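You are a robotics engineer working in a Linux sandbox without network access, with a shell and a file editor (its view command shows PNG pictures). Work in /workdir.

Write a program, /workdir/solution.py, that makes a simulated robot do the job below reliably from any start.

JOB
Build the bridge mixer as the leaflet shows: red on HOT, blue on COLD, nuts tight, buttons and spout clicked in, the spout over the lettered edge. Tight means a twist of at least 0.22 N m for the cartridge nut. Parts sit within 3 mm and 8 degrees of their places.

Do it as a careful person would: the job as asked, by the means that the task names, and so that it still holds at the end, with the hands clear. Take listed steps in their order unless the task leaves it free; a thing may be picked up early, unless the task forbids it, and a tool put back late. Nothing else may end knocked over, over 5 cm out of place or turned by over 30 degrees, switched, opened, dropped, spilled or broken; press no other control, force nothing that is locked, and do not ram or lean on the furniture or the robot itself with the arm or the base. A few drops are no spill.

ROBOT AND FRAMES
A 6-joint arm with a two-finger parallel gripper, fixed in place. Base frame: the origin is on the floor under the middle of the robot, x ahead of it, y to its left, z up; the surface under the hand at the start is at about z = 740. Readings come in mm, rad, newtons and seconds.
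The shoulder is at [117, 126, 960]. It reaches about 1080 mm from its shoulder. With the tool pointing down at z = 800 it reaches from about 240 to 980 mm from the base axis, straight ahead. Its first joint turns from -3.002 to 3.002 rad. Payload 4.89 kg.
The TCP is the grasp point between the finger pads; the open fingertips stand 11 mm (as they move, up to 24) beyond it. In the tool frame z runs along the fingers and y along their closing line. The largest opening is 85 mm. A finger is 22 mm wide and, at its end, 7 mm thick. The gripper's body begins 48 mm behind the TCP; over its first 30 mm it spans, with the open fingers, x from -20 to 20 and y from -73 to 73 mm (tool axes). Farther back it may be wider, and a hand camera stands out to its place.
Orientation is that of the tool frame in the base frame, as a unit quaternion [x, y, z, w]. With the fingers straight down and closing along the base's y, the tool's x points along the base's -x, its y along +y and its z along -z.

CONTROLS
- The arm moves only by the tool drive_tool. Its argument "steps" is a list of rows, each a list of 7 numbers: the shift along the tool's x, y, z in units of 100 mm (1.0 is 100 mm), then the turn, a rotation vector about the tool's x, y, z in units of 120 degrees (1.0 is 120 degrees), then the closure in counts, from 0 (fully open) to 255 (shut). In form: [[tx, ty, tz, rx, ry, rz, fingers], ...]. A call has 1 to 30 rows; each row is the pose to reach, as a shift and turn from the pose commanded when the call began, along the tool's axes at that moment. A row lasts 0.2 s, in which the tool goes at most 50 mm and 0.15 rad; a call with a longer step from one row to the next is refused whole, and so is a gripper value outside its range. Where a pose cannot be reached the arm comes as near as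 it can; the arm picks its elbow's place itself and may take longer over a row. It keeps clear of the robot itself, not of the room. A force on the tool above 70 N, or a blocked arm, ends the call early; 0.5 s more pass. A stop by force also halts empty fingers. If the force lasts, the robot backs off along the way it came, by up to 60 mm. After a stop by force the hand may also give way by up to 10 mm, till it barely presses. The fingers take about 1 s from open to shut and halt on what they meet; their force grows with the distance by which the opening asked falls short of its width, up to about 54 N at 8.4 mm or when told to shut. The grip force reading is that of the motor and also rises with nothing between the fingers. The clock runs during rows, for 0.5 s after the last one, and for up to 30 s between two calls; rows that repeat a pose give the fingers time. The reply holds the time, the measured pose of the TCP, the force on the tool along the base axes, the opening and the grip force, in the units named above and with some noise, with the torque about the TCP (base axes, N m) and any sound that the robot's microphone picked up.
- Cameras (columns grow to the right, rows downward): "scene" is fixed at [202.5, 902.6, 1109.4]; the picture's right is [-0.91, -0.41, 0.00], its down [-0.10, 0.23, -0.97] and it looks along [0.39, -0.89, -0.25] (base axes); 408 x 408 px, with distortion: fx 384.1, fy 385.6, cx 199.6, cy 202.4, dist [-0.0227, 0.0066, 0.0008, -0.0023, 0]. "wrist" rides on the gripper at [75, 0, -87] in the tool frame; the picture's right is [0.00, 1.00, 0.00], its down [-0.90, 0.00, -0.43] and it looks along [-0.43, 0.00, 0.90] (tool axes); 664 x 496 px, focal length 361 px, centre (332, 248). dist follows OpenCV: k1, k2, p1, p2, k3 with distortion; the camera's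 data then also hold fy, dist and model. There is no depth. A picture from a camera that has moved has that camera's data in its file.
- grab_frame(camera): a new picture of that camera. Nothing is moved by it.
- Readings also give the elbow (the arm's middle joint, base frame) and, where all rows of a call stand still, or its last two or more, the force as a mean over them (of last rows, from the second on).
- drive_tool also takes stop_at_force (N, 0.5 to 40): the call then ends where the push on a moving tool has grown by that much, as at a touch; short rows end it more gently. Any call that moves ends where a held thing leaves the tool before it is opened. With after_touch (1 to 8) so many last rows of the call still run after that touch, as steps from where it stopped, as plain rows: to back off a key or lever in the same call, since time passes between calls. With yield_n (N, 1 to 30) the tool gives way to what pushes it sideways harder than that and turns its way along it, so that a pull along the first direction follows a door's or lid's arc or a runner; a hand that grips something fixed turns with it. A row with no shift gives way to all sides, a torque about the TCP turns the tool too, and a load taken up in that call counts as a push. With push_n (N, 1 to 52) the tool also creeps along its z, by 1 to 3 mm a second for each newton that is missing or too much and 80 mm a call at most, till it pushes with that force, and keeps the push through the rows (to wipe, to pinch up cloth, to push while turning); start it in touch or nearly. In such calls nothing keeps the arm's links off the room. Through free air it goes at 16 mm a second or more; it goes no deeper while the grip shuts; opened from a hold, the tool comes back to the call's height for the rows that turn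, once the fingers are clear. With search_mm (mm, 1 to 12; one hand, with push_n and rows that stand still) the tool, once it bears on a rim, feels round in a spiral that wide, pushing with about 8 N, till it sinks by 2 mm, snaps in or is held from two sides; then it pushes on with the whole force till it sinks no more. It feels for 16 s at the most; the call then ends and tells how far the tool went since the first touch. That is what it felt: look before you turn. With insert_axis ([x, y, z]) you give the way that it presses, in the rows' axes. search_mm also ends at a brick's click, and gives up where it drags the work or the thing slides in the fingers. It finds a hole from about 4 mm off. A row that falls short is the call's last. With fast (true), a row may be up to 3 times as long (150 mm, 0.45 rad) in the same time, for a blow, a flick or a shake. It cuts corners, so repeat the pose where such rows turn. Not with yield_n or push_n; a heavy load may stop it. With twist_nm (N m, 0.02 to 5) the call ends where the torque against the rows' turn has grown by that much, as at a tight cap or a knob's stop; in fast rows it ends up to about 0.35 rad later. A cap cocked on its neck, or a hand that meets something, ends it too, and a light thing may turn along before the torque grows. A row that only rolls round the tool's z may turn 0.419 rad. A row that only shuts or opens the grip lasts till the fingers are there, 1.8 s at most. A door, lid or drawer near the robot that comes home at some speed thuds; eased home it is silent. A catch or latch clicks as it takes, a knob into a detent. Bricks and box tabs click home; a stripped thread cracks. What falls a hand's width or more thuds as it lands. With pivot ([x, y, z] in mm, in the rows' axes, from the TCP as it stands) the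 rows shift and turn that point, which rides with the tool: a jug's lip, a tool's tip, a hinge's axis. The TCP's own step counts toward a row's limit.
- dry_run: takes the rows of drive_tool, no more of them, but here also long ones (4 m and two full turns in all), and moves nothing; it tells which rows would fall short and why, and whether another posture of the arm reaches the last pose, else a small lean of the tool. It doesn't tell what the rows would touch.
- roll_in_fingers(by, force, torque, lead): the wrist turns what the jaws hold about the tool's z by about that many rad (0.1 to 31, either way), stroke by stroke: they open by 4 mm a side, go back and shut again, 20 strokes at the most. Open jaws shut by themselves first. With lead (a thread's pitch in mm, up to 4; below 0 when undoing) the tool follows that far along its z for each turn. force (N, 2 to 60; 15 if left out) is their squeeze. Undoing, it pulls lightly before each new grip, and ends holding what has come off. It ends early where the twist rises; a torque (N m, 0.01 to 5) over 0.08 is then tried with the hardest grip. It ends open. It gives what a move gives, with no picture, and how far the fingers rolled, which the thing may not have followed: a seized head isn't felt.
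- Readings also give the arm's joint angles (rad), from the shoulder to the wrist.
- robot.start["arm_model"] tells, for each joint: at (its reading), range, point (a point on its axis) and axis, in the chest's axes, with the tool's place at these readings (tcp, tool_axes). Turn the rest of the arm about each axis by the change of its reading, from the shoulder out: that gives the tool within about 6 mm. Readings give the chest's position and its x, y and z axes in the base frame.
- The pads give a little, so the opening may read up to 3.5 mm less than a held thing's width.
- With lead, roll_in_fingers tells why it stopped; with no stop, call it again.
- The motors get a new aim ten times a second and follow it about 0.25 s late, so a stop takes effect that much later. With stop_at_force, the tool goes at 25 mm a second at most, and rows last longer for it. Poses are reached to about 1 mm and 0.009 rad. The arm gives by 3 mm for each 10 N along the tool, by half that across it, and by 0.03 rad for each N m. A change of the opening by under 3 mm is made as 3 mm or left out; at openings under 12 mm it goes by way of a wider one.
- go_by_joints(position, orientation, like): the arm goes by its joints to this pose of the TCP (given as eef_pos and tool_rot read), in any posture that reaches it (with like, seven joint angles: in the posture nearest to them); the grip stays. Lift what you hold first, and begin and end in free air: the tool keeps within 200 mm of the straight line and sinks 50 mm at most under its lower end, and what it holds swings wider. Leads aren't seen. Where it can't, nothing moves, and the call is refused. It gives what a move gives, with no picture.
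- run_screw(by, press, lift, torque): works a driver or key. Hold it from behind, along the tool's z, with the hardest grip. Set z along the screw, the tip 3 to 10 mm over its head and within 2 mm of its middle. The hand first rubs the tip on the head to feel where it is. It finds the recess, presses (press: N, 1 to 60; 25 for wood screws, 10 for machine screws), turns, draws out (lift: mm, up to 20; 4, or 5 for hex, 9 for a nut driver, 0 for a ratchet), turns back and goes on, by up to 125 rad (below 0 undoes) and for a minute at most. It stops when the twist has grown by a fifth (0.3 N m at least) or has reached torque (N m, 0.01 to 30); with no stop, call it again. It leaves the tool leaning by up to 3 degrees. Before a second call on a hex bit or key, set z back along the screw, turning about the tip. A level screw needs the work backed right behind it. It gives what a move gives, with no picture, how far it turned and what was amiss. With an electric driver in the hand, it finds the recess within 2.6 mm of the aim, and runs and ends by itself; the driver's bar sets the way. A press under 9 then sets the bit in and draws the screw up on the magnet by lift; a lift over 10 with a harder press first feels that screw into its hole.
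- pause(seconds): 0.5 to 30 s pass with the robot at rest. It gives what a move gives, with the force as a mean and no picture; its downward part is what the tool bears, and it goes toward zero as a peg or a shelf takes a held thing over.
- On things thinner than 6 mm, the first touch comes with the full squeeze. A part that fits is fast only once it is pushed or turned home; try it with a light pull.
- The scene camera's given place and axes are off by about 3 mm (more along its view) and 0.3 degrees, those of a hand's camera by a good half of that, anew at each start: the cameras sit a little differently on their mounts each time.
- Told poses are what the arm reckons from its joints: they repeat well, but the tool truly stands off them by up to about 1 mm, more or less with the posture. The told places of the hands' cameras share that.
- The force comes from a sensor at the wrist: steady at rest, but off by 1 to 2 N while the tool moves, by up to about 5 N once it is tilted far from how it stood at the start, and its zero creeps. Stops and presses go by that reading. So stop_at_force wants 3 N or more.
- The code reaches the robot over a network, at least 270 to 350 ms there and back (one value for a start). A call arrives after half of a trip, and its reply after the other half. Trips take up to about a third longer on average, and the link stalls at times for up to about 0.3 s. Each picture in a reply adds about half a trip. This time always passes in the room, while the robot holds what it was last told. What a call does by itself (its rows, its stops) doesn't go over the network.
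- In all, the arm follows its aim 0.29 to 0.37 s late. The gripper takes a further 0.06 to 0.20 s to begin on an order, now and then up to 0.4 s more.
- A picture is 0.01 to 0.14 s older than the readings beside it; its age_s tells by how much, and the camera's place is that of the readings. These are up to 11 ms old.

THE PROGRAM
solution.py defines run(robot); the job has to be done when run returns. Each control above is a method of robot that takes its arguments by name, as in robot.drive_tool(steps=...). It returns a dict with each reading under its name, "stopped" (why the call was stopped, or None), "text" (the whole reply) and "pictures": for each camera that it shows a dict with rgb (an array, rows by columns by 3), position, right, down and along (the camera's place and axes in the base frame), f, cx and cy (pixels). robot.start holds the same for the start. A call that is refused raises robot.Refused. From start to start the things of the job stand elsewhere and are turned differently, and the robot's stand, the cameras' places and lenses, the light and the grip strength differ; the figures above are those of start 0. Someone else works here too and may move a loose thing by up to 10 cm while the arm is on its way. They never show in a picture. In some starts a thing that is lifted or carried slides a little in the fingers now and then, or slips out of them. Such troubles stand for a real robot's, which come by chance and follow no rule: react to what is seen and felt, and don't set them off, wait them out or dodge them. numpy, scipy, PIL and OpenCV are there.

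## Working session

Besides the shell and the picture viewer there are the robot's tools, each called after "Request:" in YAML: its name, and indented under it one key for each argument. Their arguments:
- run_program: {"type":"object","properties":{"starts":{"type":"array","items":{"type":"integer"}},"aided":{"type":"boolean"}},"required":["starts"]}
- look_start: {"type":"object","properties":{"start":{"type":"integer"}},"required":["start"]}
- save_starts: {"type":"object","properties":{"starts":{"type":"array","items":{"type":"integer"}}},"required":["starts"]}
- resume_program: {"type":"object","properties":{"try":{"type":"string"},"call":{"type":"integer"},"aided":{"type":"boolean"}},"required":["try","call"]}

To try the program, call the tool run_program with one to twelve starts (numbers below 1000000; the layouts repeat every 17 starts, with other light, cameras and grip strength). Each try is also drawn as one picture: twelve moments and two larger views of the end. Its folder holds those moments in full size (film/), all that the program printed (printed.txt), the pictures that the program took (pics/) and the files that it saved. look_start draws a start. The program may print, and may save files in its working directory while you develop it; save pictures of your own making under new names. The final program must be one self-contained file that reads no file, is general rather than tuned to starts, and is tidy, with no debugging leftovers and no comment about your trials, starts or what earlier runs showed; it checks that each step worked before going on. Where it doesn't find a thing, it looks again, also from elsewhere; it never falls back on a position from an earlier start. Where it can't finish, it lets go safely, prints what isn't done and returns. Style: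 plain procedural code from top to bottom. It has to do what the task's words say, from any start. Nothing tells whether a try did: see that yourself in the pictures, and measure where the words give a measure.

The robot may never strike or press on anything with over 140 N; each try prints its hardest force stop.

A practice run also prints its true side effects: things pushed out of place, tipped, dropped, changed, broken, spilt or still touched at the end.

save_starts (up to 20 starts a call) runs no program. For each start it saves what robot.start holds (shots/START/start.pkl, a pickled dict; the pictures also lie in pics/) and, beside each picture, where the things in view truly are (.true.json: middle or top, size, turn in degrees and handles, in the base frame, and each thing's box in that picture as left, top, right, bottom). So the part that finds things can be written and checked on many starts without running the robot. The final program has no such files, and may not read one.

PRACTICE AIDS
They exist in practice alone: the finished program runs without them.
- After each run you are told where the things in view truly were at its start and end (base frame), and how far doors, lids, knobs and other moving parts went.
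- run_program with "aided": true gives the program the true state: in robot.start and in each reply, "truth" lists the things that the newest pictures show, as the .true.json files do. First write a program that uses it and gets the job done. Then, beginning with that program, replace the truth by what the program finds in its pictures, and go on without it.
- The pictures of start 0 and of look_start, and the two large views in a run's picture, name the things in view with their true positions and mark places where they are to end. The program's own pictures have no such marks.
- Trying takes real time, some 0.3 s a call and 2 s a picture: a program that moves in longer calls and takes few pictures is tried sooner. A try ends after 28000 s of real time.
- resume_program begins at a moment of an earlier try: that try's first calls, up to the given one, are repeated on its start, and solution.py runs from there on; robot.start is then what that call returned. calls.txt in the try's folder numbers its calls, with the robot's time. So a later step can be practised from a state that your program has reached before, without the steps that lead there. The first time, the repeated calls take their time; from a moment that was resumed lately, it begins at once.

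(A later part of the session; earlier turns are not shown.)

```bash
cd /workdir && cat dev/p2_vision.py dev/p2b_search.py
```

```text
# ---------------------------------------------------------------- pictures

def finger_reach(width):
    """How far the fingertips stand beyond the TCP at this opening."""
    return np.sqrt(57.5 ** 2 - (width / 2 - 5.5) ** 2) - 33


def hand_boxes(width):
    """The hand as boxes (low corner, high corner) in the tool frame, fingertips first."""
    gap, tip = width / 2, finger_reach(width)
    finger = [((-11, gap, tip - 38), (11, gap + 7.5, tip)),
              ((-8, gap, tip - 22), (8, gap + 14, tip - 3)),
              ((-14, gap + 3, tip - 48), (14, gap + 24, tip - 22)),
              ((-20, min(gap + 3, 12), -50), (20, gap + 28, tip - 38)),
              ((-20, gap + 3, -78), (20, max(gap + 33, 0.4 * gap + 41), tip - 44)),
              ((-20, gap + 3, -78), (20, max(gap + 33, 0.45 * gap + 49), tip - 57)),
              ((-20, gap + 3, -78), (20, max(gap + 34, 64), tip - 70))]
    mirrored = [((a[0], -b[1], a[2]), (b[0], -a[1], b[2])) for a, b in finger]
    body = [((-20, -45, -78), (20, 45, -48)), ((-40, -45, -150), (40, 45, -78))]
    return np.array([box for pair in zip(finger, mirrored) for box in pair] + body, float)


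def project(view, points):
    """Pixels and depths of points in the base frame."""
    local = (points - view.camera[:3, 3]) @ view.camera[:3, :3]
    depth = np.maximum(local[..., 2], 1.0)
    return view.centre + view.focal * local[..., :2] / depth[..., None], depth


def on_plane(view, pixels, height):
    """Where the rays through these pixels meet a level plane."""
    pixels = np.atleast_2d(pixels)
    rays = np.c_[(pixels - view.centre) / view.focal, np.ones(len(pixels))] @ view.camera[:3, :3].T
    return view.camera[:3, 3] + rays * ((height - view.camera[2, 3]) / np.minimum(rays[:, 2:], -1e-6))


def lookup(image, pixels):
    """Nearest samples of an image; pixels outside it give its border."""
    pixels = np.rint(pixels).astype(int)
    return image[pixels[..., 1].clip(0, image.shape[0] - 1), pixels[..., 0].clip(0, image.shape[1] - 1)]


def colour_classes(rgb):
    """Label each pixel as brass, red, blue, green or plain, after taking out the colour cast."""
    smooth = cv2.GaussianBlur(rgb.astype(np.float32), (0, 0), 0.8) + 4
    lit = smooth[smooth.sum(2) > np.percentile(smooth.sum(2), 40)]
    cast = np.clip(np.median(lit / lit.mean(1, keepdims=True), 0), 0.8, 1.2)
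    red, green, blue = np.moveaxis(np.log(smooth / cast), 2, 0)
    classes = np.zeros(red.shape, np.uint8)
    classes[(green - blue > 0.33) & (red - green > 0.08)] = BRASS
    classes[(red - green > 0.45) & (red - green > 1.6 * (green - blue))] = RED
    classes[(blue - green > 0.24) & (blue - red > 0.4)] = BLUE
    classes[(green - red > 0.2) & (green - blue > 0.25)] = GREEN
    return classes


def told_camera(picture):
    axes = np.array([picture[key] for key in ("right", "down", "along")], float).T
    return pose(picture["position"], Rotation.from_matrix(axes).as_matrix())


def make_view(picture, tool, width, mount_error):
    """A picture with its camera, its edge field, its colours and the part that the hand leaves free."""
    rgb, focal = picture["rgb"], picture["f"]
    centre = np.array([picture["cx"], picture["cy"]]) - 0.5
    if picture.get("dist") is not None:
        lens = np.array([[focal, 0, centre[0]], [0, picture.get("fy", focal), centre[1]], [0, 0, 1]])
        ideal = np.array([[focal, 0, centre[0]], [0, focal, centre[1]], [0, 0, 1]])
        rgb = cv2.undistort(rgb, lens, np.array(picture["dist"], float), None, ideal)
    view = SimpleNamespace(rgb=rgb, focal=focal, centre=centre, camera=told_camera(picture) @ mount_error,
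                           colours=colour_classes(rgb))
    view.tone = cv2.GaussianBlur(np.log(rgb.astype(np.float32) + 25), (0, 0), 0.8)
    dx, dy = (cv2.Sobel(view.tone, cv2.CV_32F, a, 1 - a, scale=1 / 8) for a in (1, 0))
    energy = (dx * dx + dy * dy).mean(2)
    view.faint = max(2.5 * np.sqrt(np.median(energy)), 0.012)
    free = np.zeros(rgb.shape[:2], np.uint8)
    free[3:-3, 3:-3] = 1
    for low, high in hand_boxes(width):
        corners = project(view, apply(tool, grid(*zip(low, high))))[0]
        cv2.fillConvexPoly(free, cv2.convexHull(np.rint(corners.clip(-3000, 3000)).astype(np.int32)), 0)
    view.free = cv2.erode(free, np.ones((5, 5), np.uint8)) > 0
    scale = view.free / (energy + view.faint ** 2)
    view.field = np.dstack([(dx * dx - dy * dy).mean(2) * scale, (2 * dx * dy).mean(2) * scale]).astype(np.float32)
    return view


# ---------------------------------------------------------------- fitting a shape to pictures

def filled(model, points):
    """Which of these points, in a model's own frame, lie inside it."""
    cells = np.clip(((points - model.low) / model.cell + 0.5).astype(int), 0, np.array(model.solid.shape) - 1)
    return model.solid[cells[..., 0], cells[..., 1], cells[..., 2]]


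def unhidden(model, points, outward, eye):
    """Which points of a model the model itself does not hide from the eye."""
    steps = np.geomspace(0.6, 2 * model.radius, 22)[:, None, None]
    return ~filled(model, points + 1.1 * model.cell * outward + steps * unit(eye - points)).any(0)


def in_sight(model, where, view, points):
    """Which base-frame points of a model show in a view, past the hand and the other known things."""
    eye, centre = view.camera[:3, 3], apply(where, model.middle)
    shown = lookup(view.free, project(view, points)[0])
    rays = points + np.arange(2, 130, 2.5)[:, None, None] * unit(eye - points)
    for item in known_things():
        offset = middle(item) - centre
        nearest = unit(eye - centre) * np.clip(offset @ unit(eye - centre), 0, 130)
        itself = item.model is model and np.linalg.norm(offset) < 20
        if item.name != "leaflet" and not itself and np.linalg.norm(offset - nearest) < item.model.radius + model.radius:
            shown &= ~filled(item.model, apply(np.linalg.inv(item.where), rays)).any(0)
    return shown


def outline(model, where, view):
    """Visible edge and silhouette points of a model: base-frame points, pixels and picture normals."""
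    eye = apply(np.linalg.inv(where), view.camera[:3, 3])
    centres, axes, (radius, radial, axial) = model.hoops[:, :3], model.hoops[:, 3:6], model.hoops[:, 6:].T
    height = ((eye - centres) * axes).sum(1)
    toward = eye - centres - height[:, None] * axes
    cosine = (radial * radius - axial * height) / np.maximum(radial * np.linalg.norm(toward, axis=1), 1e-9)
    toward, found = unit(toward), [model.edges]
    for side in (-1, 1):
        out = toward * cosine[:, None] + side * np.cross(axes, toward) * np.sqrt(1 - np.minimum(cosine ** 2, 1))[:, None]
        points, normals = centres + radius[:, None] * out, radial[:, None] * out + axial[:, None] * axes
        found.append(np.c_[points, unit(np.cross(normals, eye - points)), normals][abs(cosine) < 1])
    edges = np.vstack(found)
    edges = edges[unhidden(model, edges[:, :3], edges[:, 6:], eye)]
    points = apply(where, edges[:, :3])
    pixels, depth = project(view, points)
    along = project(view, points + edges[:, 3:6] @ where[:3, :3].T)[0] - pixels
    keep = np.flatnonzero(np.linalg.norm(along, axis=1) * depth > 0.3 * view.focal)
    keep = keep[np.sort(np.unique(pixels[keep] // 2 @ (1, 10000), return_index=True)[1])]
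    return points[keep], pixels[keep], unit(along[keep])[:, ::-1] * [1, -1]


def painted(model, where, view):
    """The colours that a view shows on the visible skin of a model, and those that it should show."""
    eye = apply(np.linalg.inv(where), view.camera[:3, 3])
    skin = model.skin[(unit(eye - model.skin[:, :3]) * model.skin[:, 3:6]).sum(1) > 0.35]
    skin = skin[unhidden(model, skin[:, :3], skin[:, 3:6], eye)]
    points = apply(where, skin[:, :3])
    keep = in_sight(model, where, view, points)
    return lookup(view.colours, project(view, points[keep])[0]), skin[keep, 6].astype(int)


def edge_offsets(view, pixels, normals, reach):
    """For each outline point: the distance along its normal to the picture's edge, and that edge's weight."""
    steps = np.arange(-reach - 1.5, reach + 1.6, 0.5)
    spots = (pixels[:, None] + normals[:, None] * steps[:, None]).astype(np.float32)
    tone = cv2.remap(view.tone, spots, None, cv2.INTER_LINEAR, borderMode=cv2.BORDER_REPLICATE)
    slope = np.sqrt(((tone[:, 2:] - tone[:, :-2]) ** 2).mean(2))
    left, middle, right, steps = slope[:, :-2], slope[:, 1:-1], slope[:, 2:], steps[2:-2]
    facing = (lookup(view.field, spots[:, 2:-2]) * doubled(normals)[:, None]).sum(2).clip(0)
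    merit = ((middle >= left) & (middle > right)) * facing * np.sqrt(middle) * np.exp(-(steps / reach) ** 2)
    rows, best = np.arange(len(pixels)), merit.argmax(1)
    left, middle, right = left[rows, best], middle[rows, best], right[rows, best]
    offsets = steps[best] + (0.25 * (right - left) / np.maximum(2 * middle - left - right, 1e-9)).clip(-0.5, 0.5)
    return offsets, facing[rows, best] * (merit[rows, best] > 0)


def doubled(normals):
    """Edge directions in the form in which the edge field holds them: at twice their angle."""
    return np.c_[normals[:, 0] ** 2 - normals[:, 1] ** 2, 2 * normals[:, 0] * normals[:, 1]]


def edge_equations(model, where, view, reach):
    """Outline points, pixel shift per mm of their motion, the shifts wanted, and their weights."""
    points, pixels, normals = outline(model, where, view)
    keep = in_sight(model, where, view, points)
    if keep.sum() < 4:
        return np.zeros((0, 3)), np.zeros((0, 3)), np.zeros(0), np.zeros(0)
    points, pixels, normals = points[keep], pixels[keep], normals[keep]
    offsets, weights = edge_offsets(view, pixels, normals, reach)
    slope = np.c_[view.focal * normals, -((pixels - view.centre) * normals).sum(1)] / project(view, points)[1][:, None]
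    return points, slope @ view.camera[:3, :3].T, offsets, weights


def solve(rows, offsets, weights, prior, pull, reach):
    """A robust least-squares step, drawn toward pull with the stiffness matrix prior."""
    step = np.zeros(rows.shape[1])
    for width in (reach, reach / 2, reach / 4):
        trust = weights / (1 + ((offsets - rows @ step) / width) ** 2) ** 2
        step = np.linalg.solve((rows.T * trust) @ rows + prior, (rows.T * trust) @ offsets + prior @ pull)
    return step


def nudged(where, step, pivot):
    rotation = turn(step[3:], 1)
    return pose(pivot + step[:3] + rotation @ (where[:3, 3] - pivot), rotation @ where[:3, :3])


def refine(model, where, views, reaches=(5, 4, 3, 2, 2), slack=(8, 8, 8, 0.3, 0.3, 0.3), axes=np.eye(3)):
    """Pull a pose onto the pictures' edges; slack is how far it may shift and turn along the axes."""
    frame = np.kron(np.eye(2), axes)
    prior = frame @ np.diag(np.array(slack, float) ** -2) @ frame.T
    gone = np.zeros(6)
    for reach in reaches:
        pivot = apply(where, model.middle)
        points, slopes, offsets, weights = map(np.concatenate, zip(*(edge_equations(model, where, v, reach) for v in views)))
        step = solve(np.c_[slopes, np.cross(points - pivot, slopes)], offsets, weights, prior, -gone, reach)
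        where, gone = nudged(where, step, pivot), gone + step
    return where


def match(model, where, views):
    """How well a pose explains the pictures: the share of its outline found, and of its colours.

    Edges that are found in one direction only, as along a board's rim, count for less.
    """
    found, lopsided, count, colours = 0, 0, 5, [np.zeros(0)]
    for view in views:
        points, pixels, normals = outline(model, where, view)
        keep = in_sight(model, where, view, points)
        if keep.sum() >= 4:
            offsets, weights = edge_offsets(view, pixels[keep], normals[keep], 2)
            hits = weights * np.exp(-offsets ** 2 / 1.5)
            found, count = found + hits.sum(), count + len(hits)
            lopsided += np.linalg.norm((hits - hits.mean()) @ doubled(normals[keep]))
            colours.append(np.equal(*painted(model, where, view)))
    colours = np.concatenate(colours)
    return (found - lopsided) / count, colours.sum() / max(len(colours), 1)


# ---------------------------------------------------------------- finding things

scene = SimpleNamespace()


def thing(name, where, model=None):
    return SimpleNamespace(name=name, where=where, model=model or scene.shapes[name])


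def middle(item):
    return apply(item.where, item.model.middle)


def known_things():
    return scene.fixed + scene.fitted + scene.loose + scene.held


def floor_height(points):
    """Height of the table, the board or the mixer's plate under these points."""
    local = (points[..., :2] - scene.base[:2, 3]) @ scene.base[:2, :2]
    on_board = (abs(local - (BOARD_X, 0)) < BOARD_HALF).all(-1)
    on_plate = (abs(local) < PLATE_HALF).all(-1)
    return scene.base[2, 3] + TABLE * ~on_board + PLATE * on_plate


def at_rest(model, rotation, spots):
    """Where the middle of a shape comes to lie when it is lowered onto these spots."""
    feet = (model.hull - model.middle) @ rotation.T
    feet = feet[feet[:, 2] < feet[:, 2].min() + 14]
    return np.c_[spots[:, :2], (floor_height(spots[:, None, :2] + feet[:, :2]) - feet[:, 2]).max(1)]


def rest_rotations(name):
    """The ways in which a part may stand, lean on an edge or lie."""
    radius, round_ = scene.shapes[name].radius, [0.0]
    if name == "spout":
        ways = [(0, span(0, 2 * np.pi, 0.1)), (86, (-np.pi / 2, np.pi / 2)), (96, (-np.pi / 2, np.pi / 2))]
    elif name == "handle":
        ways = [(angle, span(0, np.pi / 2, 0.26)) for angle in (0, 18, 31)]
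    elif name == "lift rod" or "cartridge" in name:
        ways = [(0, round_), (85, round_), (97, round_)]
    else:
        ways = [(angle, round_) for angle in (0, 18, 32, 90, 180)[:4 if name in ('ring', 'limiter') else 5]]
    return [turn(Z, way) @ turn(Y, np.radians(angle)) @ turn(Z, spin - way * (angle < 45))
            for angle, spins in ways for spin in spins
            for way in span(0, 2 * np.pi, 8 / (radius * np.sin(np.radians(angle)) + 0.1))]


def blurred(image, view, spot, millimetres):
    """An image blurred by a length that is measured at the spot."""
    return cv2.GaussianBlur(image, (0, 0), millimetres * view.focal / max(project(view, spot)[1], 100))


def clear_views(views, spot, radius, count=3):
    """The views that show a ball round the spot best: wholly, and from near."""
    def merit(view):
        pixels, depth = project(view, spot + radius * grid((-1, 0, 1), (-1, 0, 1), (0,)))
        return lookup(view.free, pixels).mean() ** 2 / np.linalg.norm(spot - view.camera[:3, 3])
    return sorted((view for view in views if lookup(view.free, project(view, spot)[0])), key=merit)[::-1][:count]


def scan(model, rotations, places_for, views, blur=1.8):
    """Slide a shape's outline over the edge fields; gives each rotation's best pose, the best first."""
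    spot = places_for(rotations[0]).mean(0)
    fields, found = [blurred(view.field, view, spot, blur) for view in views], []
    for rotation in rotations:
        places = places_for(rotation)
        score, count, offset = np.zeros(len(places)), 20, rotation @ model.middle
        for view, field in zip(views, fields):
            _, pixels, normals = outline(model, pose(places.mean(0) - offset, rotation), view)
            keep = slice(None, None, 1 + len(pixels) // 130)
            shifts = project(view, places)[0] - project(view, places.mean(0))[0]
            score += (lookup(field, pixels[keep] + shifts[:, None]) * doubled(normals[keep])).sum((1, 2))
            count += len(pixels[keep])
        found.append((score.max() / count, pose(places[score.argmax()] - offset, rotation)))
    return [where for _, where in sorted(found, key=lambda entry: -entry[0])]


def quality(model, where, views):
    edges, colours = match(model, where, views)
    return edges * min(1, 0.4 + colours)


def polish(model, where, views, tries):
    """Shake a fit out of false edges, such as highlights and shadows; gives its quality and its pose."""
    dice, best = np.random.default_rng(tries), (quality(model, where, views), where)
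    for _ in range(tries):
        step = dice.normal(size=6) * np.repeat([1.5, min(0.13, 6 / model.radius)], 3)
        trial = nudged(best[1], step, apply(best[1], dice.choice(model.skin)[:3]))
        trial = refine(model, trial, views, (5, 4, 3, 2))
        best = max(best, (quality(model, trial, views), trial), key=lambda fit: fit[0])
    return best


def hunt(name, spot, views, standing=False):
    """The best fit of a part that rests near the spot: its quality and its pose."""
    model = scene.shapes[name]
    views = clear_views(views, spot, model.radius)
    spots = spot[:2] + grid(*[span(-16, 16, 2.6)] * 2) * (0.2 if standing else 1)

    def places_for(rotation):
        return at_rest(model, rotation, spots + (rotation @ (model.middle - model.mark))[:2])
    if not views:
        return 0, None
    rotations = [rotation for rotation in rest_rotations(name) if rotation[2, 2] > 0.999 or not standing]
    guesses = scan(model, rotations, places_for, views, 2.6 if name == "spout" else 1.8)
    guesses = guesses[:4] + [where for where in guesses[4:] if tilt(where) < 0.01][:1]
    tries = 10 if name == "spout" else 2
    fits = [polish(model, refine(model, where, views, (6, 4, 3, 2, 2)), views, tries) for where in guesses]
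    return polish(model, max(fits, key=lambda fit: fit[0])[1], views, 3 * tries)


def uncovered(view, things):
    """The part of a view that neither the hand nor these things take up."""
    free = view.free.copy()
    for item in things:
        pixels, depth = project(view, apply(item.where, item.model.skin[:, :3]))
        dots = np.ones(free.shape, np.uint8)
        pixels = np.rint(pixels[depth > 50]).astype(int)
        pixels = pixels[((pixels >= 0) & (pixels < free.shape[::-1])).all(1)]
        if len(pixels):
            dots[pixels[:, 1], pixels[:, 0]] = 0
            free &= cv2.distanceTransform(dots, cv2.DIST_L2, 3) > 5 * view.focal / max(np.median(depth), 100)
    return free


def doubt(spot):
    """How much counts against a spot for having looked like a part before, without being one."""
    return 0.25 * sum(np.linalg.norm((spot - other)[:2]) < 25 for other in scene.clutter)


def suspects(views, centre, half):
    """Spots in a rectangle where edges run every way and nothing known stands, with the colours there."""
    xs, ys = span(-half[0], half[0], 5), span(-half[1], half[1], 5)
    places = np.c_[centre[:2] + grid(xs, ys), np.zeros(len(xs) * len(ys))]
    places[:, 2] = floor_height(places) + 12
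    total, weight = np.zeros((len(places), 5)), np.full(len(places), 1e-3)
    for view in views:
        free = uncovered(view, known_things())
        aim = on_plane(view, view.centre - (0, 80), scene.base[2, 3])[0]
        field = view.field * free[..., None]
        layers = [blurred(np.linalg.norm(field, axis=2), view, aim, 9) - np.linalg.norm(blurred(field, view, aim, 9), axis=2)]
        layers += [blurred(((view.colours == colour) & free).astype(np.float32), view, aim, 9)
                   for colour in (BRASS, RED, BLUE, GREEN)]
        pixels, depth = project(view, places)
        share = lookup(free, pixels) * (300 / np.maximum(np.linalg.norm(places - view.camera[:3, 3], axis=1), 200)) ** 4
        total += share[:, None] * lookup(np.dstack(layers), pixels)
        weight += share
    maps = (total / (weight[:, None] + 0.15)).reshape(len(xs), len(ys), 5)
    found = []
    for colour in range(5):
        layer = ndimage.gaussian_filter(maps[..., colour], 1)
        peaks = (layer == ndimage.maximum_filter(layer, 7)) & (layer > (0.15 if colour == PLAIN else 0.05))
        found += [(colour, place, level - doubt(place)) for place, level in zip(places[peaks.ravel()], layer[peaks])]
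    return sorted(found, key=lambda entry: -entry[2])


STOCK = {RED: ("red cartridge", "red button"), BLUE: ("blue cartridge", "blue button"), GREEN: ("limiter",),
         BRASS: ("nut", "nut", "spout"), PLAIN: ("handle", "handle", "shroud", "shroud", "ring", "lift rod")}
FAIR_FIT = 0.3


def fair_fit(name):
    """The least quality at which a fit counts. The thin lift rod mirrors the floor and shows little outline."""
    return 0.21 if name == "lift rod" else FAIR_FIT


def missing(name):
    count = sum(names.count(name) for names in STOCK.values())
    return count - sum(item.name == name for item in scene.loose + scene.fitted + scene.held)


def gap(item, others):
    """The least distance between the skin of a thing and that of the others."""
    near = [apply(other.where, other.model.skin[:, :3]) for other in others
            if np.linalg.norm(middle(other) - middle(item)) < other.model.radius + item.model.radius + 60]
    return cKDTree(np.vstack(near)).query(apply(item.where, item.model.hull))[0].min() if near else 60


def overlaps(item, others):
    """Whether a thing would take up room that the others fill."""
    points = apply(item.where, item.model.skin[:, :3] - item.model.skin[:, 3:6])
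    return any(filled(other.model, apply(np.linalg.inv(other.where), points)).mean() > 0.06
               or np.linalg.norm(middle(other) - middle(item)) < 14 for other in others)


def admit(fits):
    """Take the best of these (merit, quality, name, pose) fits for loose parts, as far as parts are missing."""
    for _, fit, name, where in sorted(fits, key=lambda entry: -entry[0]):
        if fit > fair_fit(name) and missing(name) and not overlaps(thing(name, where), known_things()):
            scene.loose.append(thing(name, where))


def take_stock(views, centre, half):
    """Find the parts that are not accounted for, within a rectangle that the views show."""
    for name, holder in (("spout", SPOUT_HOLDER), ("lift rod", ROD_HOLDER)):
        if missing(name):
            fit, where = hunt(name, apply(scene.base, holder), views, standing=True)
            if fit > FAIR_FIT and np.linalg.norm(where[:3, 3] - apply(scene.base, holder)) < 6:
                scene.loose.append(thing(name, where))
    for colours in ((RED, BLUE, GREEN), (BRASS,), (PLAIN,)):
        wanted = {name for colour in colours for name in STOCK[colour] if missing(name)}
        spots = [entry for entry in suspects(views, centre, half) if entry[0] in colours] if wanted else []
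        fits = []
        for colour, spot, level in spots[:3 + 2 * sum(map(missing, wanted))]:
            fit, where, name = max(((*hunt(name, spot, views), name) for name in set(STOCK[colour]) & wanted),
                                   key=lambda entry: entry[0], default=(0, None, None))
            if fit > 0:
                fits.append((fit + level / 2 - doubt(apply(where, scene.shapes[name].middle)) / 2, fit, name, where))
        admit(fits)
```

```bash
cd /workdir && cat dev/p5_look.py dev/debug.py dev/droptest.py dev/build.py dev/lg.sh; cat /tmp/pl2.py; nproc; free -g
```

```text
# ---------------------------------------------------------------- looking around

BOARD_TOP = 752.0


def require(condition, trouble):
    if not condition:
        raise RuntimeError(trouble)


def travel(goal):
    stops = route_to(goal)
    require(stops, "there is no clear way")
    stopped = go(*stops, brisk=not scene.held)
    require(not stopped, stopped)


def stand(target, distance, pixel, yaw=0):
    """A clear pose within reach from which the target shows at this pixel; None if there is none."""
    obstacles, boxes = surroundings(), solid_hand(arm.width)
    heading = np.arctan2(*(target - arm.shoulder)[1::-1])
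    for farther, turned, lean in product((1, 1.15, 1.35, 1.6), (yaw, yaw - 0.6, yaw + 0.6), (0, 12, 24, 36, -15)):
        rotation = turn(Z, heading) @ turn(Y, -np.radians(lean)) @ turn(Z, turned) @ DOWN
        tool = viewpoint(target, distance * farther, pixel, rotation)
        if within_reach(tool, 3) and room(tool, boxes, obstacles) > 18:
            return tool
    return None


def views_of(shots):
    """Pictures for those of the (target, distance, pixel, yaw) shots that can be taken."""
    views = []
    for shot in shots:
        tool = stand(*shot)
        if tool is not None and route_to(tool):
            travel(tool)
            views.append(look())
    return views


def blobs(view, colour):
    _, _, sizes, centres = cv2.connectedComponentsWithStats(((view.colours == colour) & view.free).astype(np.uint8))
    return centres[1:][sizes[1:, 4] >= 12]


def spot_base(view):
    """The mixer's base, found by its red and blue dots; None if it does not show."""
    model, fits = scene.shapes["base"], [(FAIR_FIT, None)]
    for hot, cold in product(*(on_plane(view, blobs(view, colour), BOARD_TOP + PLATE) for colour in (RED, BLUE))):
        if abs(np.linalg.norm(hot - cold) - 2 * SPACING) < 12:
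            rotation = turn(Z, np.arctan2(*(cold - hot)[:2] * [1, -1]))
            guess = pose((hot + cold) / 2 - rotation @ (DOT_X, 0, PLATE), rotation)
            where = refine(model, guess, [view], slack=(8, 8, 8, *LEVEL, 0.1))
            fits.append((match(model, where, [view])[0], where))
    return max(fits, key=lambda fit: fit[0])[1]


def calibrate(views):
    """Fit the base's pose and the error of the camera's mount together, to views from several sides."""
    prior, gone = np.diag(np.array([10, 10, 10, *LEVEL, 0.1, 2, 2, 2, 0.005, 0.005, 0.005]) ** -2.0), np.zeros(12)
    for reach in (12, 10, 8, 6, 4, 3, 2, 2):
        equations = []
        for view in views:
            points, slopes, offsets, weights = edge_equations(scene.shapes["base"], scene.base, view, reach)
            axes, eye = view.camera[:3, :3], view.camera[:3, 3]
            rows = np.c_[slopes, np.cross(points - scene.base[:3, 3], slopes), -slopes @ axes, np.cross(eye - points, slopes) @ axes]
            equations.append((rows, offsets, weights))
        step = solve(*map(np.concatenate, zip(*equations)), prior, -gone, reach)
        scene.base, gone = nudged(scene.base, step[:6], scene.base[:3, 3]), gone + step
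        correction = pose(step[6:9], turn(step[9:], 1))
        arm.mount_error = arm.mount_error @ correction
        for view in views:
            view.camera = view.camera @ correction


def fit_leaflet(views, shifts, reaches):
    """Move the leaflet's stand to where it fits the views best, trying it at these shifts."""
    stand_ = scene.fixed[-1]
    fits = [refine(stand_.model, stand_.where @ pose(shift), views, reaches, (9, 9, 0.01, *LEVEL, 0.1)) for shift in shifts]
    stand_.where = max(fits, key=lambda where: match(stand_.model, where, views)[0])


def find_mixer():
    """Find the base and what stands fixed round it, and calibrate the camera on it."""
    for spot in ((700, 50), (650, -200), (650, 300), (500, 50), (700, 50)):
        go(viewpoint(np.array([*spot, BOARD_TOP + 18]), 470, (0, -0.25), DOWN), brisk=True)
        scene.base = spot_base(look())
        if scene.base is not None:
            break
    require(scene.base is not None, "the mixer's base is not to be seen")
    views = []
    for yaw, lean, distance in ((2.1, 0, 250), (1, 25, 270), (0, 0, 300), (0, -15, 240), (-1, 25, 270), (-2.1, 0, 250), (0, 0, 420)):
        rotation = turn(Z, yaw) @ turn(Y, -np.radians(lean)) @ DOWN
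        stopped = go(drawn_in(viewpoint(apply(scene.base, 60 * Z), distance, (0, -0.2), rotation)), brisk=True)
        require(not stopped, stopped)
        views.append(look())
    calibrate(views)
    require(match(scene.shapes["base"], scene.base, views)[0] > FAIR_FIT, "the mixer's base cannot be measured")
    scene.fixed = [thing("base", scene.base)] + [thing("holder", scene.base @ where, model) for model, where in holders()]
    scene.fixed.append(thing("leaflet", scene.base @ pose((240, 0, TABLE))))
    fit_leaflet(views, grid((-10, 10), np.arange(-72, 73, 12), (0,)), (14, 10, 6, 4, 2))
    note("base", scene.base[:3, 3], "mount", arm.mount_error[:3, 3], "leaflet", scene.fixed[-1].where[:3, 3])


def survey(round_):
    """Look over the whole table for the parts that are not accounted for; later rounds look wider and from elsewhere."""
    xs, ys = ((-150, 40, 220), np.arange(-420, 441, 215)) if round_ == 0 else ((-250, -95, 60, 220), np.arange(-500, 501, 200))
    spots = [apply(scene.base, (x, y, 0)) for row, x in enumerate(xs) for y in ys[::(-1) ** row]]
    views = views_of([(spot, 330, (0, -0.22), 0.8 * np.sin(2 * round_)) for spot in spots])
    fit_leaflet(views[-2 * len(ys):], grid((-8, -3, 3), np.arange(-12, 13, 3), (0,)), (4, 3, 2))
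    area = apply(scene.base, (40, 10, 0)), (300, 530) if round_ == 0 else (370, 640)
    take_stock(views, *area)
    if not any(map(missing, PARTS)):
        scene.clutter += [spot for _, spot, _ in suspects(views, *area)]
    note_stock()


def search_round(spot):
    """Look for the parts that are not accounted for, near a spot."""
    spot = np.array([*spot[:2], floor_height(spot)])
    shots = [(spot + shift, 300, (0, -0.25), 0) for shift in grid((-45, 45), (-70, 70), (0,))[[0, 1, 3, 2]]]
    take_stock(views_of(shots), spot, (160, 170))
    note_stock()


def settled(item, where, views):
    """The better of a fit and of its like that rests squarely on the floor or in its holder: its quality and its pose."""
    model, thin = item.model, item.name == "lift rod"
    fit = quality(model, where, views), where
    angle = min((0, np.radians(86.7) if thin else np.pi), key=lambda rest: abs(rest - tilt(where)))
    if abs(angle - tilt(where)) > 0.22 or apply(where, model.hull)[:, 2].min() > floor_height(where[:3, 3]) + 5:
        return fit
    rotation = swing(where[:3, 2], np.cos(angle) * Z + np.sin(angle) * unit(where[:3, 2] * [1, 1, 0])) @ where[:3, :3]
    place = at_rest(model, rotation, apply(where, model.middle)[None])[0]
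    holder = min(scene.fixed, key=lambda other: np.linalg.norm((other.where[:3, 3] - place)[:2]))
    if thin and angle:
        rotations = [turn(Z, yaw) @ rotation for yaw in span(-0.15, 0.15, 0.015)]
        rested = scan(model, rotations, lambda turned: at_rest(model, turned, place[:2] + grid(*[span(-5, 5, 0.6)] * 2)), views, 2)[0]
    elif thin and np.linalg.norm((holder.where[:3, 3] - place)[:2]) < 12:
        rested = pose(refine(holder.model, holder.where, views, (3, 2, 2), (1, 1, 0.01, *LEVEL, 1e-3))[:3, 3], rotation)
    else:
        rested = refine(model, pose(place - rotation @ model.middle, rotation), views, (3, 2, 2), (3, 3, 0.1, *LEVEL, 0.2))
    rest_fit = quality(model, rested, views)
    return (max(rest_fit, fit[0]), rested) if rest_fit > (0.5 * fit[0] if thin else fit[0] - 0.04) else fit


def squared(item, views):
    """A cartridge's pose, turned about its axis so that the square of its stem fits."""
    fits = [refine(item.model, item.where @ pose(rotation=turn(Z, spin)), views, (2, 2), (0.05, 0.05, 0.05, *LEVEL, 0.1), item.where[:3, :3])
            for spin in span(0, np.pi / 2, 0.13)]
    return max(fits, key=lambda where: match(item.model, where, views)[0])


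def close_views(item):
    return views_of([(middle(item), 165 + 1.5 * item.model.radius, pixel, 0) for pixel in ((-0.33, -0.35), (0.33, -0.1))])


def inspect(item):
    """Measure a loose part from near. Returns the views, or None if it is not there."""
    views = close_views(item)
    require(views, "it cannot be looked at")
    kept = polish(item.model, refine(item.model, item.where, views, (9, 7, 5, 4, 3, 2)), views, 8)
    fresh = hunt(item.name, apply(item.where, item.model.mark), views)
    fit, where = settled(item, max(kept, fresh, key=lambda entry: entry[0])[1], views)
    note_fit("inspect", item, where, kept[0], fresh[0], fit)
    if fit < fair_fit(item.name):
        return None
    item.where = where
    if "cartridge" in item.name:
        item.where = squared(item, views)
    if item.name in REVERSIBLE and tilt(where) > np.pi / 2:
        item.where = nudged(where, np.r_[0, 0, 0, np.pi * where[:3, 0]], middle(item))
    return views


def forget(item):
    for group in (scene.loose, scene.held, scene.fitted):
        group[:] = [other for other in group if other is not item]


def give_up_spot(item):
    """A part is not where it seemed to be: distrust that spot, and look round it."""
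    forget(item)
    scene.clutter.append(middle(item))
    search_round(middle(item))


def locate(name, socket, round_):
    """The loose part of this kind that is nearest to the socket, freshly measured, and the views of it."""
    if not any(item.name == name for item in scene.loose):
        survey(round_)
    for _ in range(3):
        choice = [item for item in scene.loose if item.name == name]
        if not choice:
            break
        item = min(choice, key=lambda other: np.linalg.norm(middle(other) - socket[:3, 3]))
        views = inspect(item)
        if views:
            return item, views
        give_up_spot(item)
    raise RuntimeError("it is not to be seen")




import pickle, time
DBG = SimpleNamespace(pics=[], truth=[], t0=time.time(), log=open('log.txt', 'w'), seen=set())
TRUE_NAME = {'nut': 'cartridge nut', 'shroud': 'tap shroud', 'handle': 'cross handle', 'limiter': 'flow limiter', 'ring': 'spout ring', 'spout': 'swan-neck spout'}


def fmt(x):
    if isinstance(x, (float, np.floating)): return '%.2f' % x
    if isinstance(x, np.ndarray): return '(' + ' '.join('%.1f' % v for v in x.ravel()) + ')'
    return str(x).replace('\n', '|')[:400]


def note(*words):
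    DBG.log.write('%4d p%d ' % (arm.reply['clock'], len(DBG.pics)) + ' '.join(map(fmt, words)) + '\n'); DBG.log.flush()


def note_reply(options):
    known = ('clock', 'eef', 'tool_rot', 'contact', 'torque', 'grip_w', 'finger_f', 'joint', 'elbow', 'chest', 'mean force', 'stopped in row', 'joints allow')
    extra = [l for l in arm.reply['text'].split('\n') if not l.startswith(known)]
    if extra: note('TEXT', extra)
    if arm.reply['stopped'] and not {'stop_at_force', 'twist_nm'} & set(options): note('STOP', arm.reply['stopped'], arm.tool[:3, 3])


def note_picture(picture, reply):
    t = reply.get('truth'); t = t['things'] if isinstance(t, dict) else t
    DBG.truth = t or []
    state = {k: [(i.name, i.where, getattr(i, 'in_hand', None)) for i in getattr(scene, k)] for k in ('fixed', 'loose', 'fitted', 'held')}
    DBG.pics.append(dict(meta={k: v for k, v in picture.items() if k != 'rgb'}, jpg=cv2.imencode('.png', picture['rgb'])[1], tool=arm.tool, width=arm.width,
                         mount=arm.mount_error, base=scene.base, state=state, truth=DBG.truth))
    pickle.dump(DBG.pics[-1], open('v%03d.pkl' % len(DBG.pics), 'wb')); DBG.pics[-1] = None


def true_error(item, where):
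    mid = apply(where, item.model.middle)
    c = [t for t in DBG.truth if t['name'] == TRUE_NAME.get(item.name, item.name)]
    if not c: return ''
    t = min(c, key=lambda t: np.linalg.norm(mid - t['centre']))
    yaw = (np.degrees(np.arctan2(where[1, 0], where[0, 0])) - t['yaw'] + 45) % 90 - 45
    return 'ERR%s tilt %d/%d' % (fmt(mid - t['centre']), np.degrees(tilt(where)), t['tilt']) + (' yaw%+d' % yaw if item.name == 'handle' or 'cart' in item.name else '')


def note_fit(tag, item, where, *more):
    note(tag, item.name, *more, 'moved', apply(where, item.model.middle) - middle(item), true_error(item, where))


def note_hold(item, view, firm, slid, merit):
    def rel(w):
        return fmt((apply(w, item.model.middle) - middle(item)) @ arm.tool[:3, :3]) + fmt(np.degrees(rotvec(w[:3, :3] @ item.where[:3, :3].T)) @ arm.tool[:3, :3]) + ' q%.2f' % quality(item.model, w, [view])
    note('hold w%.1f' % arm.width, 'q%.2f' % quality(item.model, item.where, [view]), true_error(item, item.where), 'firm', rel(firm), 'slid', rel(slid), 'SLID' * int(merit(slid) > merit(firm)))


def note_grasp(item, grasp):
    tool = item.where @ grasp.tool
    note('grasp', 'direct' if grasp.direct else 'PARK', 'w%d p%d l%d o%d' % (grasp.width, np.degrees(np.arccos(np.clip(-grasp.tool[2, 2], -1, 1))), np.degrees(np.arccos(np.clip(-tool[2, 2], -1, 1))), grasp.opening - grasp.width), middle(item))


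def note_stock():
    note('stock missing', [n for n in PARTS if missing(n)], 'real %d' % (time.time() - DBG.t0))


def note_end():
    note('end real %d' % (time.time() - DBG.t0))
_fit = fit_part
_dropped = set()
FIRST_PUSH = 0.01
def fit_part(item, grasp, socket):
    key = (item.name, round(socket[1, 3]))
    if key in _dropped:
        return _fit(item, grasp, socket)
    _dropped.add(key)
    rng = np.random.default_rng(int(abs(arm.tool[0, 3] * 1000)))
    target = tool_for(item, shifted(grasp.goal, (PARTS[item.name].top + HOVER - PARTS[item.name].release) * Z))
    stops = route_to(target)
    require(stops, 'test: no way')
    way = between(stops[0], stops[-2])
    k = int(len(way) * rng.uniform(0.1, 0.75))
    go(stops[0])
    drive(way[:k + 1])
    arm.grip = closure(arm.width + 14)
    drive([w @ pose(rotation=turn(Y, 0.0)) for w in way[k + 1:k + 3]] or [arm.aim])
    note('TESTDROP', middle(item), arm.tool[:3, 3], lowest(arm.tool) - scene.base[2, 3])
    arm.width = 0
    globals()['still_held'] = lambda i: False
    try:
        free_hand()
    finally:
        globals()['still_held'] = _still
    raise RuntimeError('test drop')
_still = still_held
import sys,re,ast
parts=['p1_models','p2_vision','p2b_search','p3_arm','p4_plan','p5_look','p6_work']
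src=''.join(open(f'/workdir/dev/{p}.py').read() for p in parts).rstrip()+'\n'
if 'final' in sys.argv:
    drop=set()
    for n in ast.walk(ast.parse(src)):
        if isinstance(n,ast.Expr) and isinstance(n.value,ast.Call) and getattr(n.value.func,'id','').startswith('note'): drop|=set(range(n.lineno,n.end_lineno+1))
    src=''.join(l for i,l in enumerate(src.splitlines(True),1) if i not in drop)
else:
    src+=open('/workdir/dev/debug.py').read()
    for a in sys.argv[1:]: src+='\n'+open(a).read()
compile(src,'s','exec'); open('/workdir/solution.py','w').write(src); print(len(src.splitlines()),'lines')
#!/bin/bash
grep -v " KEY " runs/$1/log.txt | sed -E 's/stopped in row ([0-9]+): the force on the tool changed.*/F\1/; s/stopped in row ([0-9]+): the torque grew.*/T\1/; s/; the commanded pose.*//' | cut -c1-200
exec(open('/tmp/pl.py').read().split("if __name__")[0])
rng=np.random.default_rng(int(sys.argv[1])); t00=time.time()
ATT={'cartridge':[83],'nut':[90,180],'shroud':[0,90,150,180],'handle':[0],'button':[90,180,165],'limiter':[90],'ring':[90],'rod':[86.7],'spout':[95]}
while time.time()-t00<float(sys.argv[2]):
    s=int(rng.choice([0,3,6])); L,TH=LD(s); SETUP(s,TH); arm.shoulder=np.array([60,0,960.])
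    k=rng.integers(14); n,c=STEPS[k]
    if len(sys.argv)>3 and not any(x in n for x in sys.argv[3:]): continue
    for n2,c2 in STEPS[:k]: scene.fitted.append(thing(n2,scene.base@pose(c2)@pose(PARTS[n2].seat*Z)))
    m=scene.shapes[n]; a=rng.choice(ATT[n.split()[-1]])
    while 1:
        R=turn(Z,rng.uniform(0,6.28))@turn(Y,np.radians(a))@turn(Z,rng.choice([-1,1])*np.pi/2)
        p=np.array([rng.uniform(-110,110),rng.uniform(-190,190),0]); sp=apply(scene.base,p)
        item=thing(n,pose(at_rest(m,R,sp[None])[0]-R@m.middle,R))
        fl=floor_height(apply(item.where,m.hull))
        if gap(item,scene.fixed+scene.fitted)>1.5 and not overlaps(item,scene.fixed+scene.fitted) and fl.max()==fl.min(): break
    gp=gap(item,scene.fixed[:1]+scene.fitted); scene.loose=[item]; sock=scene.base@pose(c); txt=''; t0=time.time()
    for j in range(4):
        pl=choose_grasp(item,sock)
        if not pl: txt+='NONE'; break
        if pl.direct: txt+=desc(item,pl); break
        txt+='PARK(%s ->%d) '%(desc(item,pl),np.degrees(tilt(pl.goal))); item.where=pl.goal
        if n in REVERSIBLE and tilt(item.where)>np.pi/2: item.where=nudged(item.where, np.r_[0, 0, 0, np.pi * item.where[:3, 0]], middle(item))
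    print(s,k,n,a,p[:2].round(),'plate' if fl.max()>760 else '','gap%d'%gp,txt,'%ds'%(time.time()-t0),flush=True)
2
               total        used        free      shared  buff/cache   available
Mem:               3           0           3           0           0           3
Swap:              0           0           0
```

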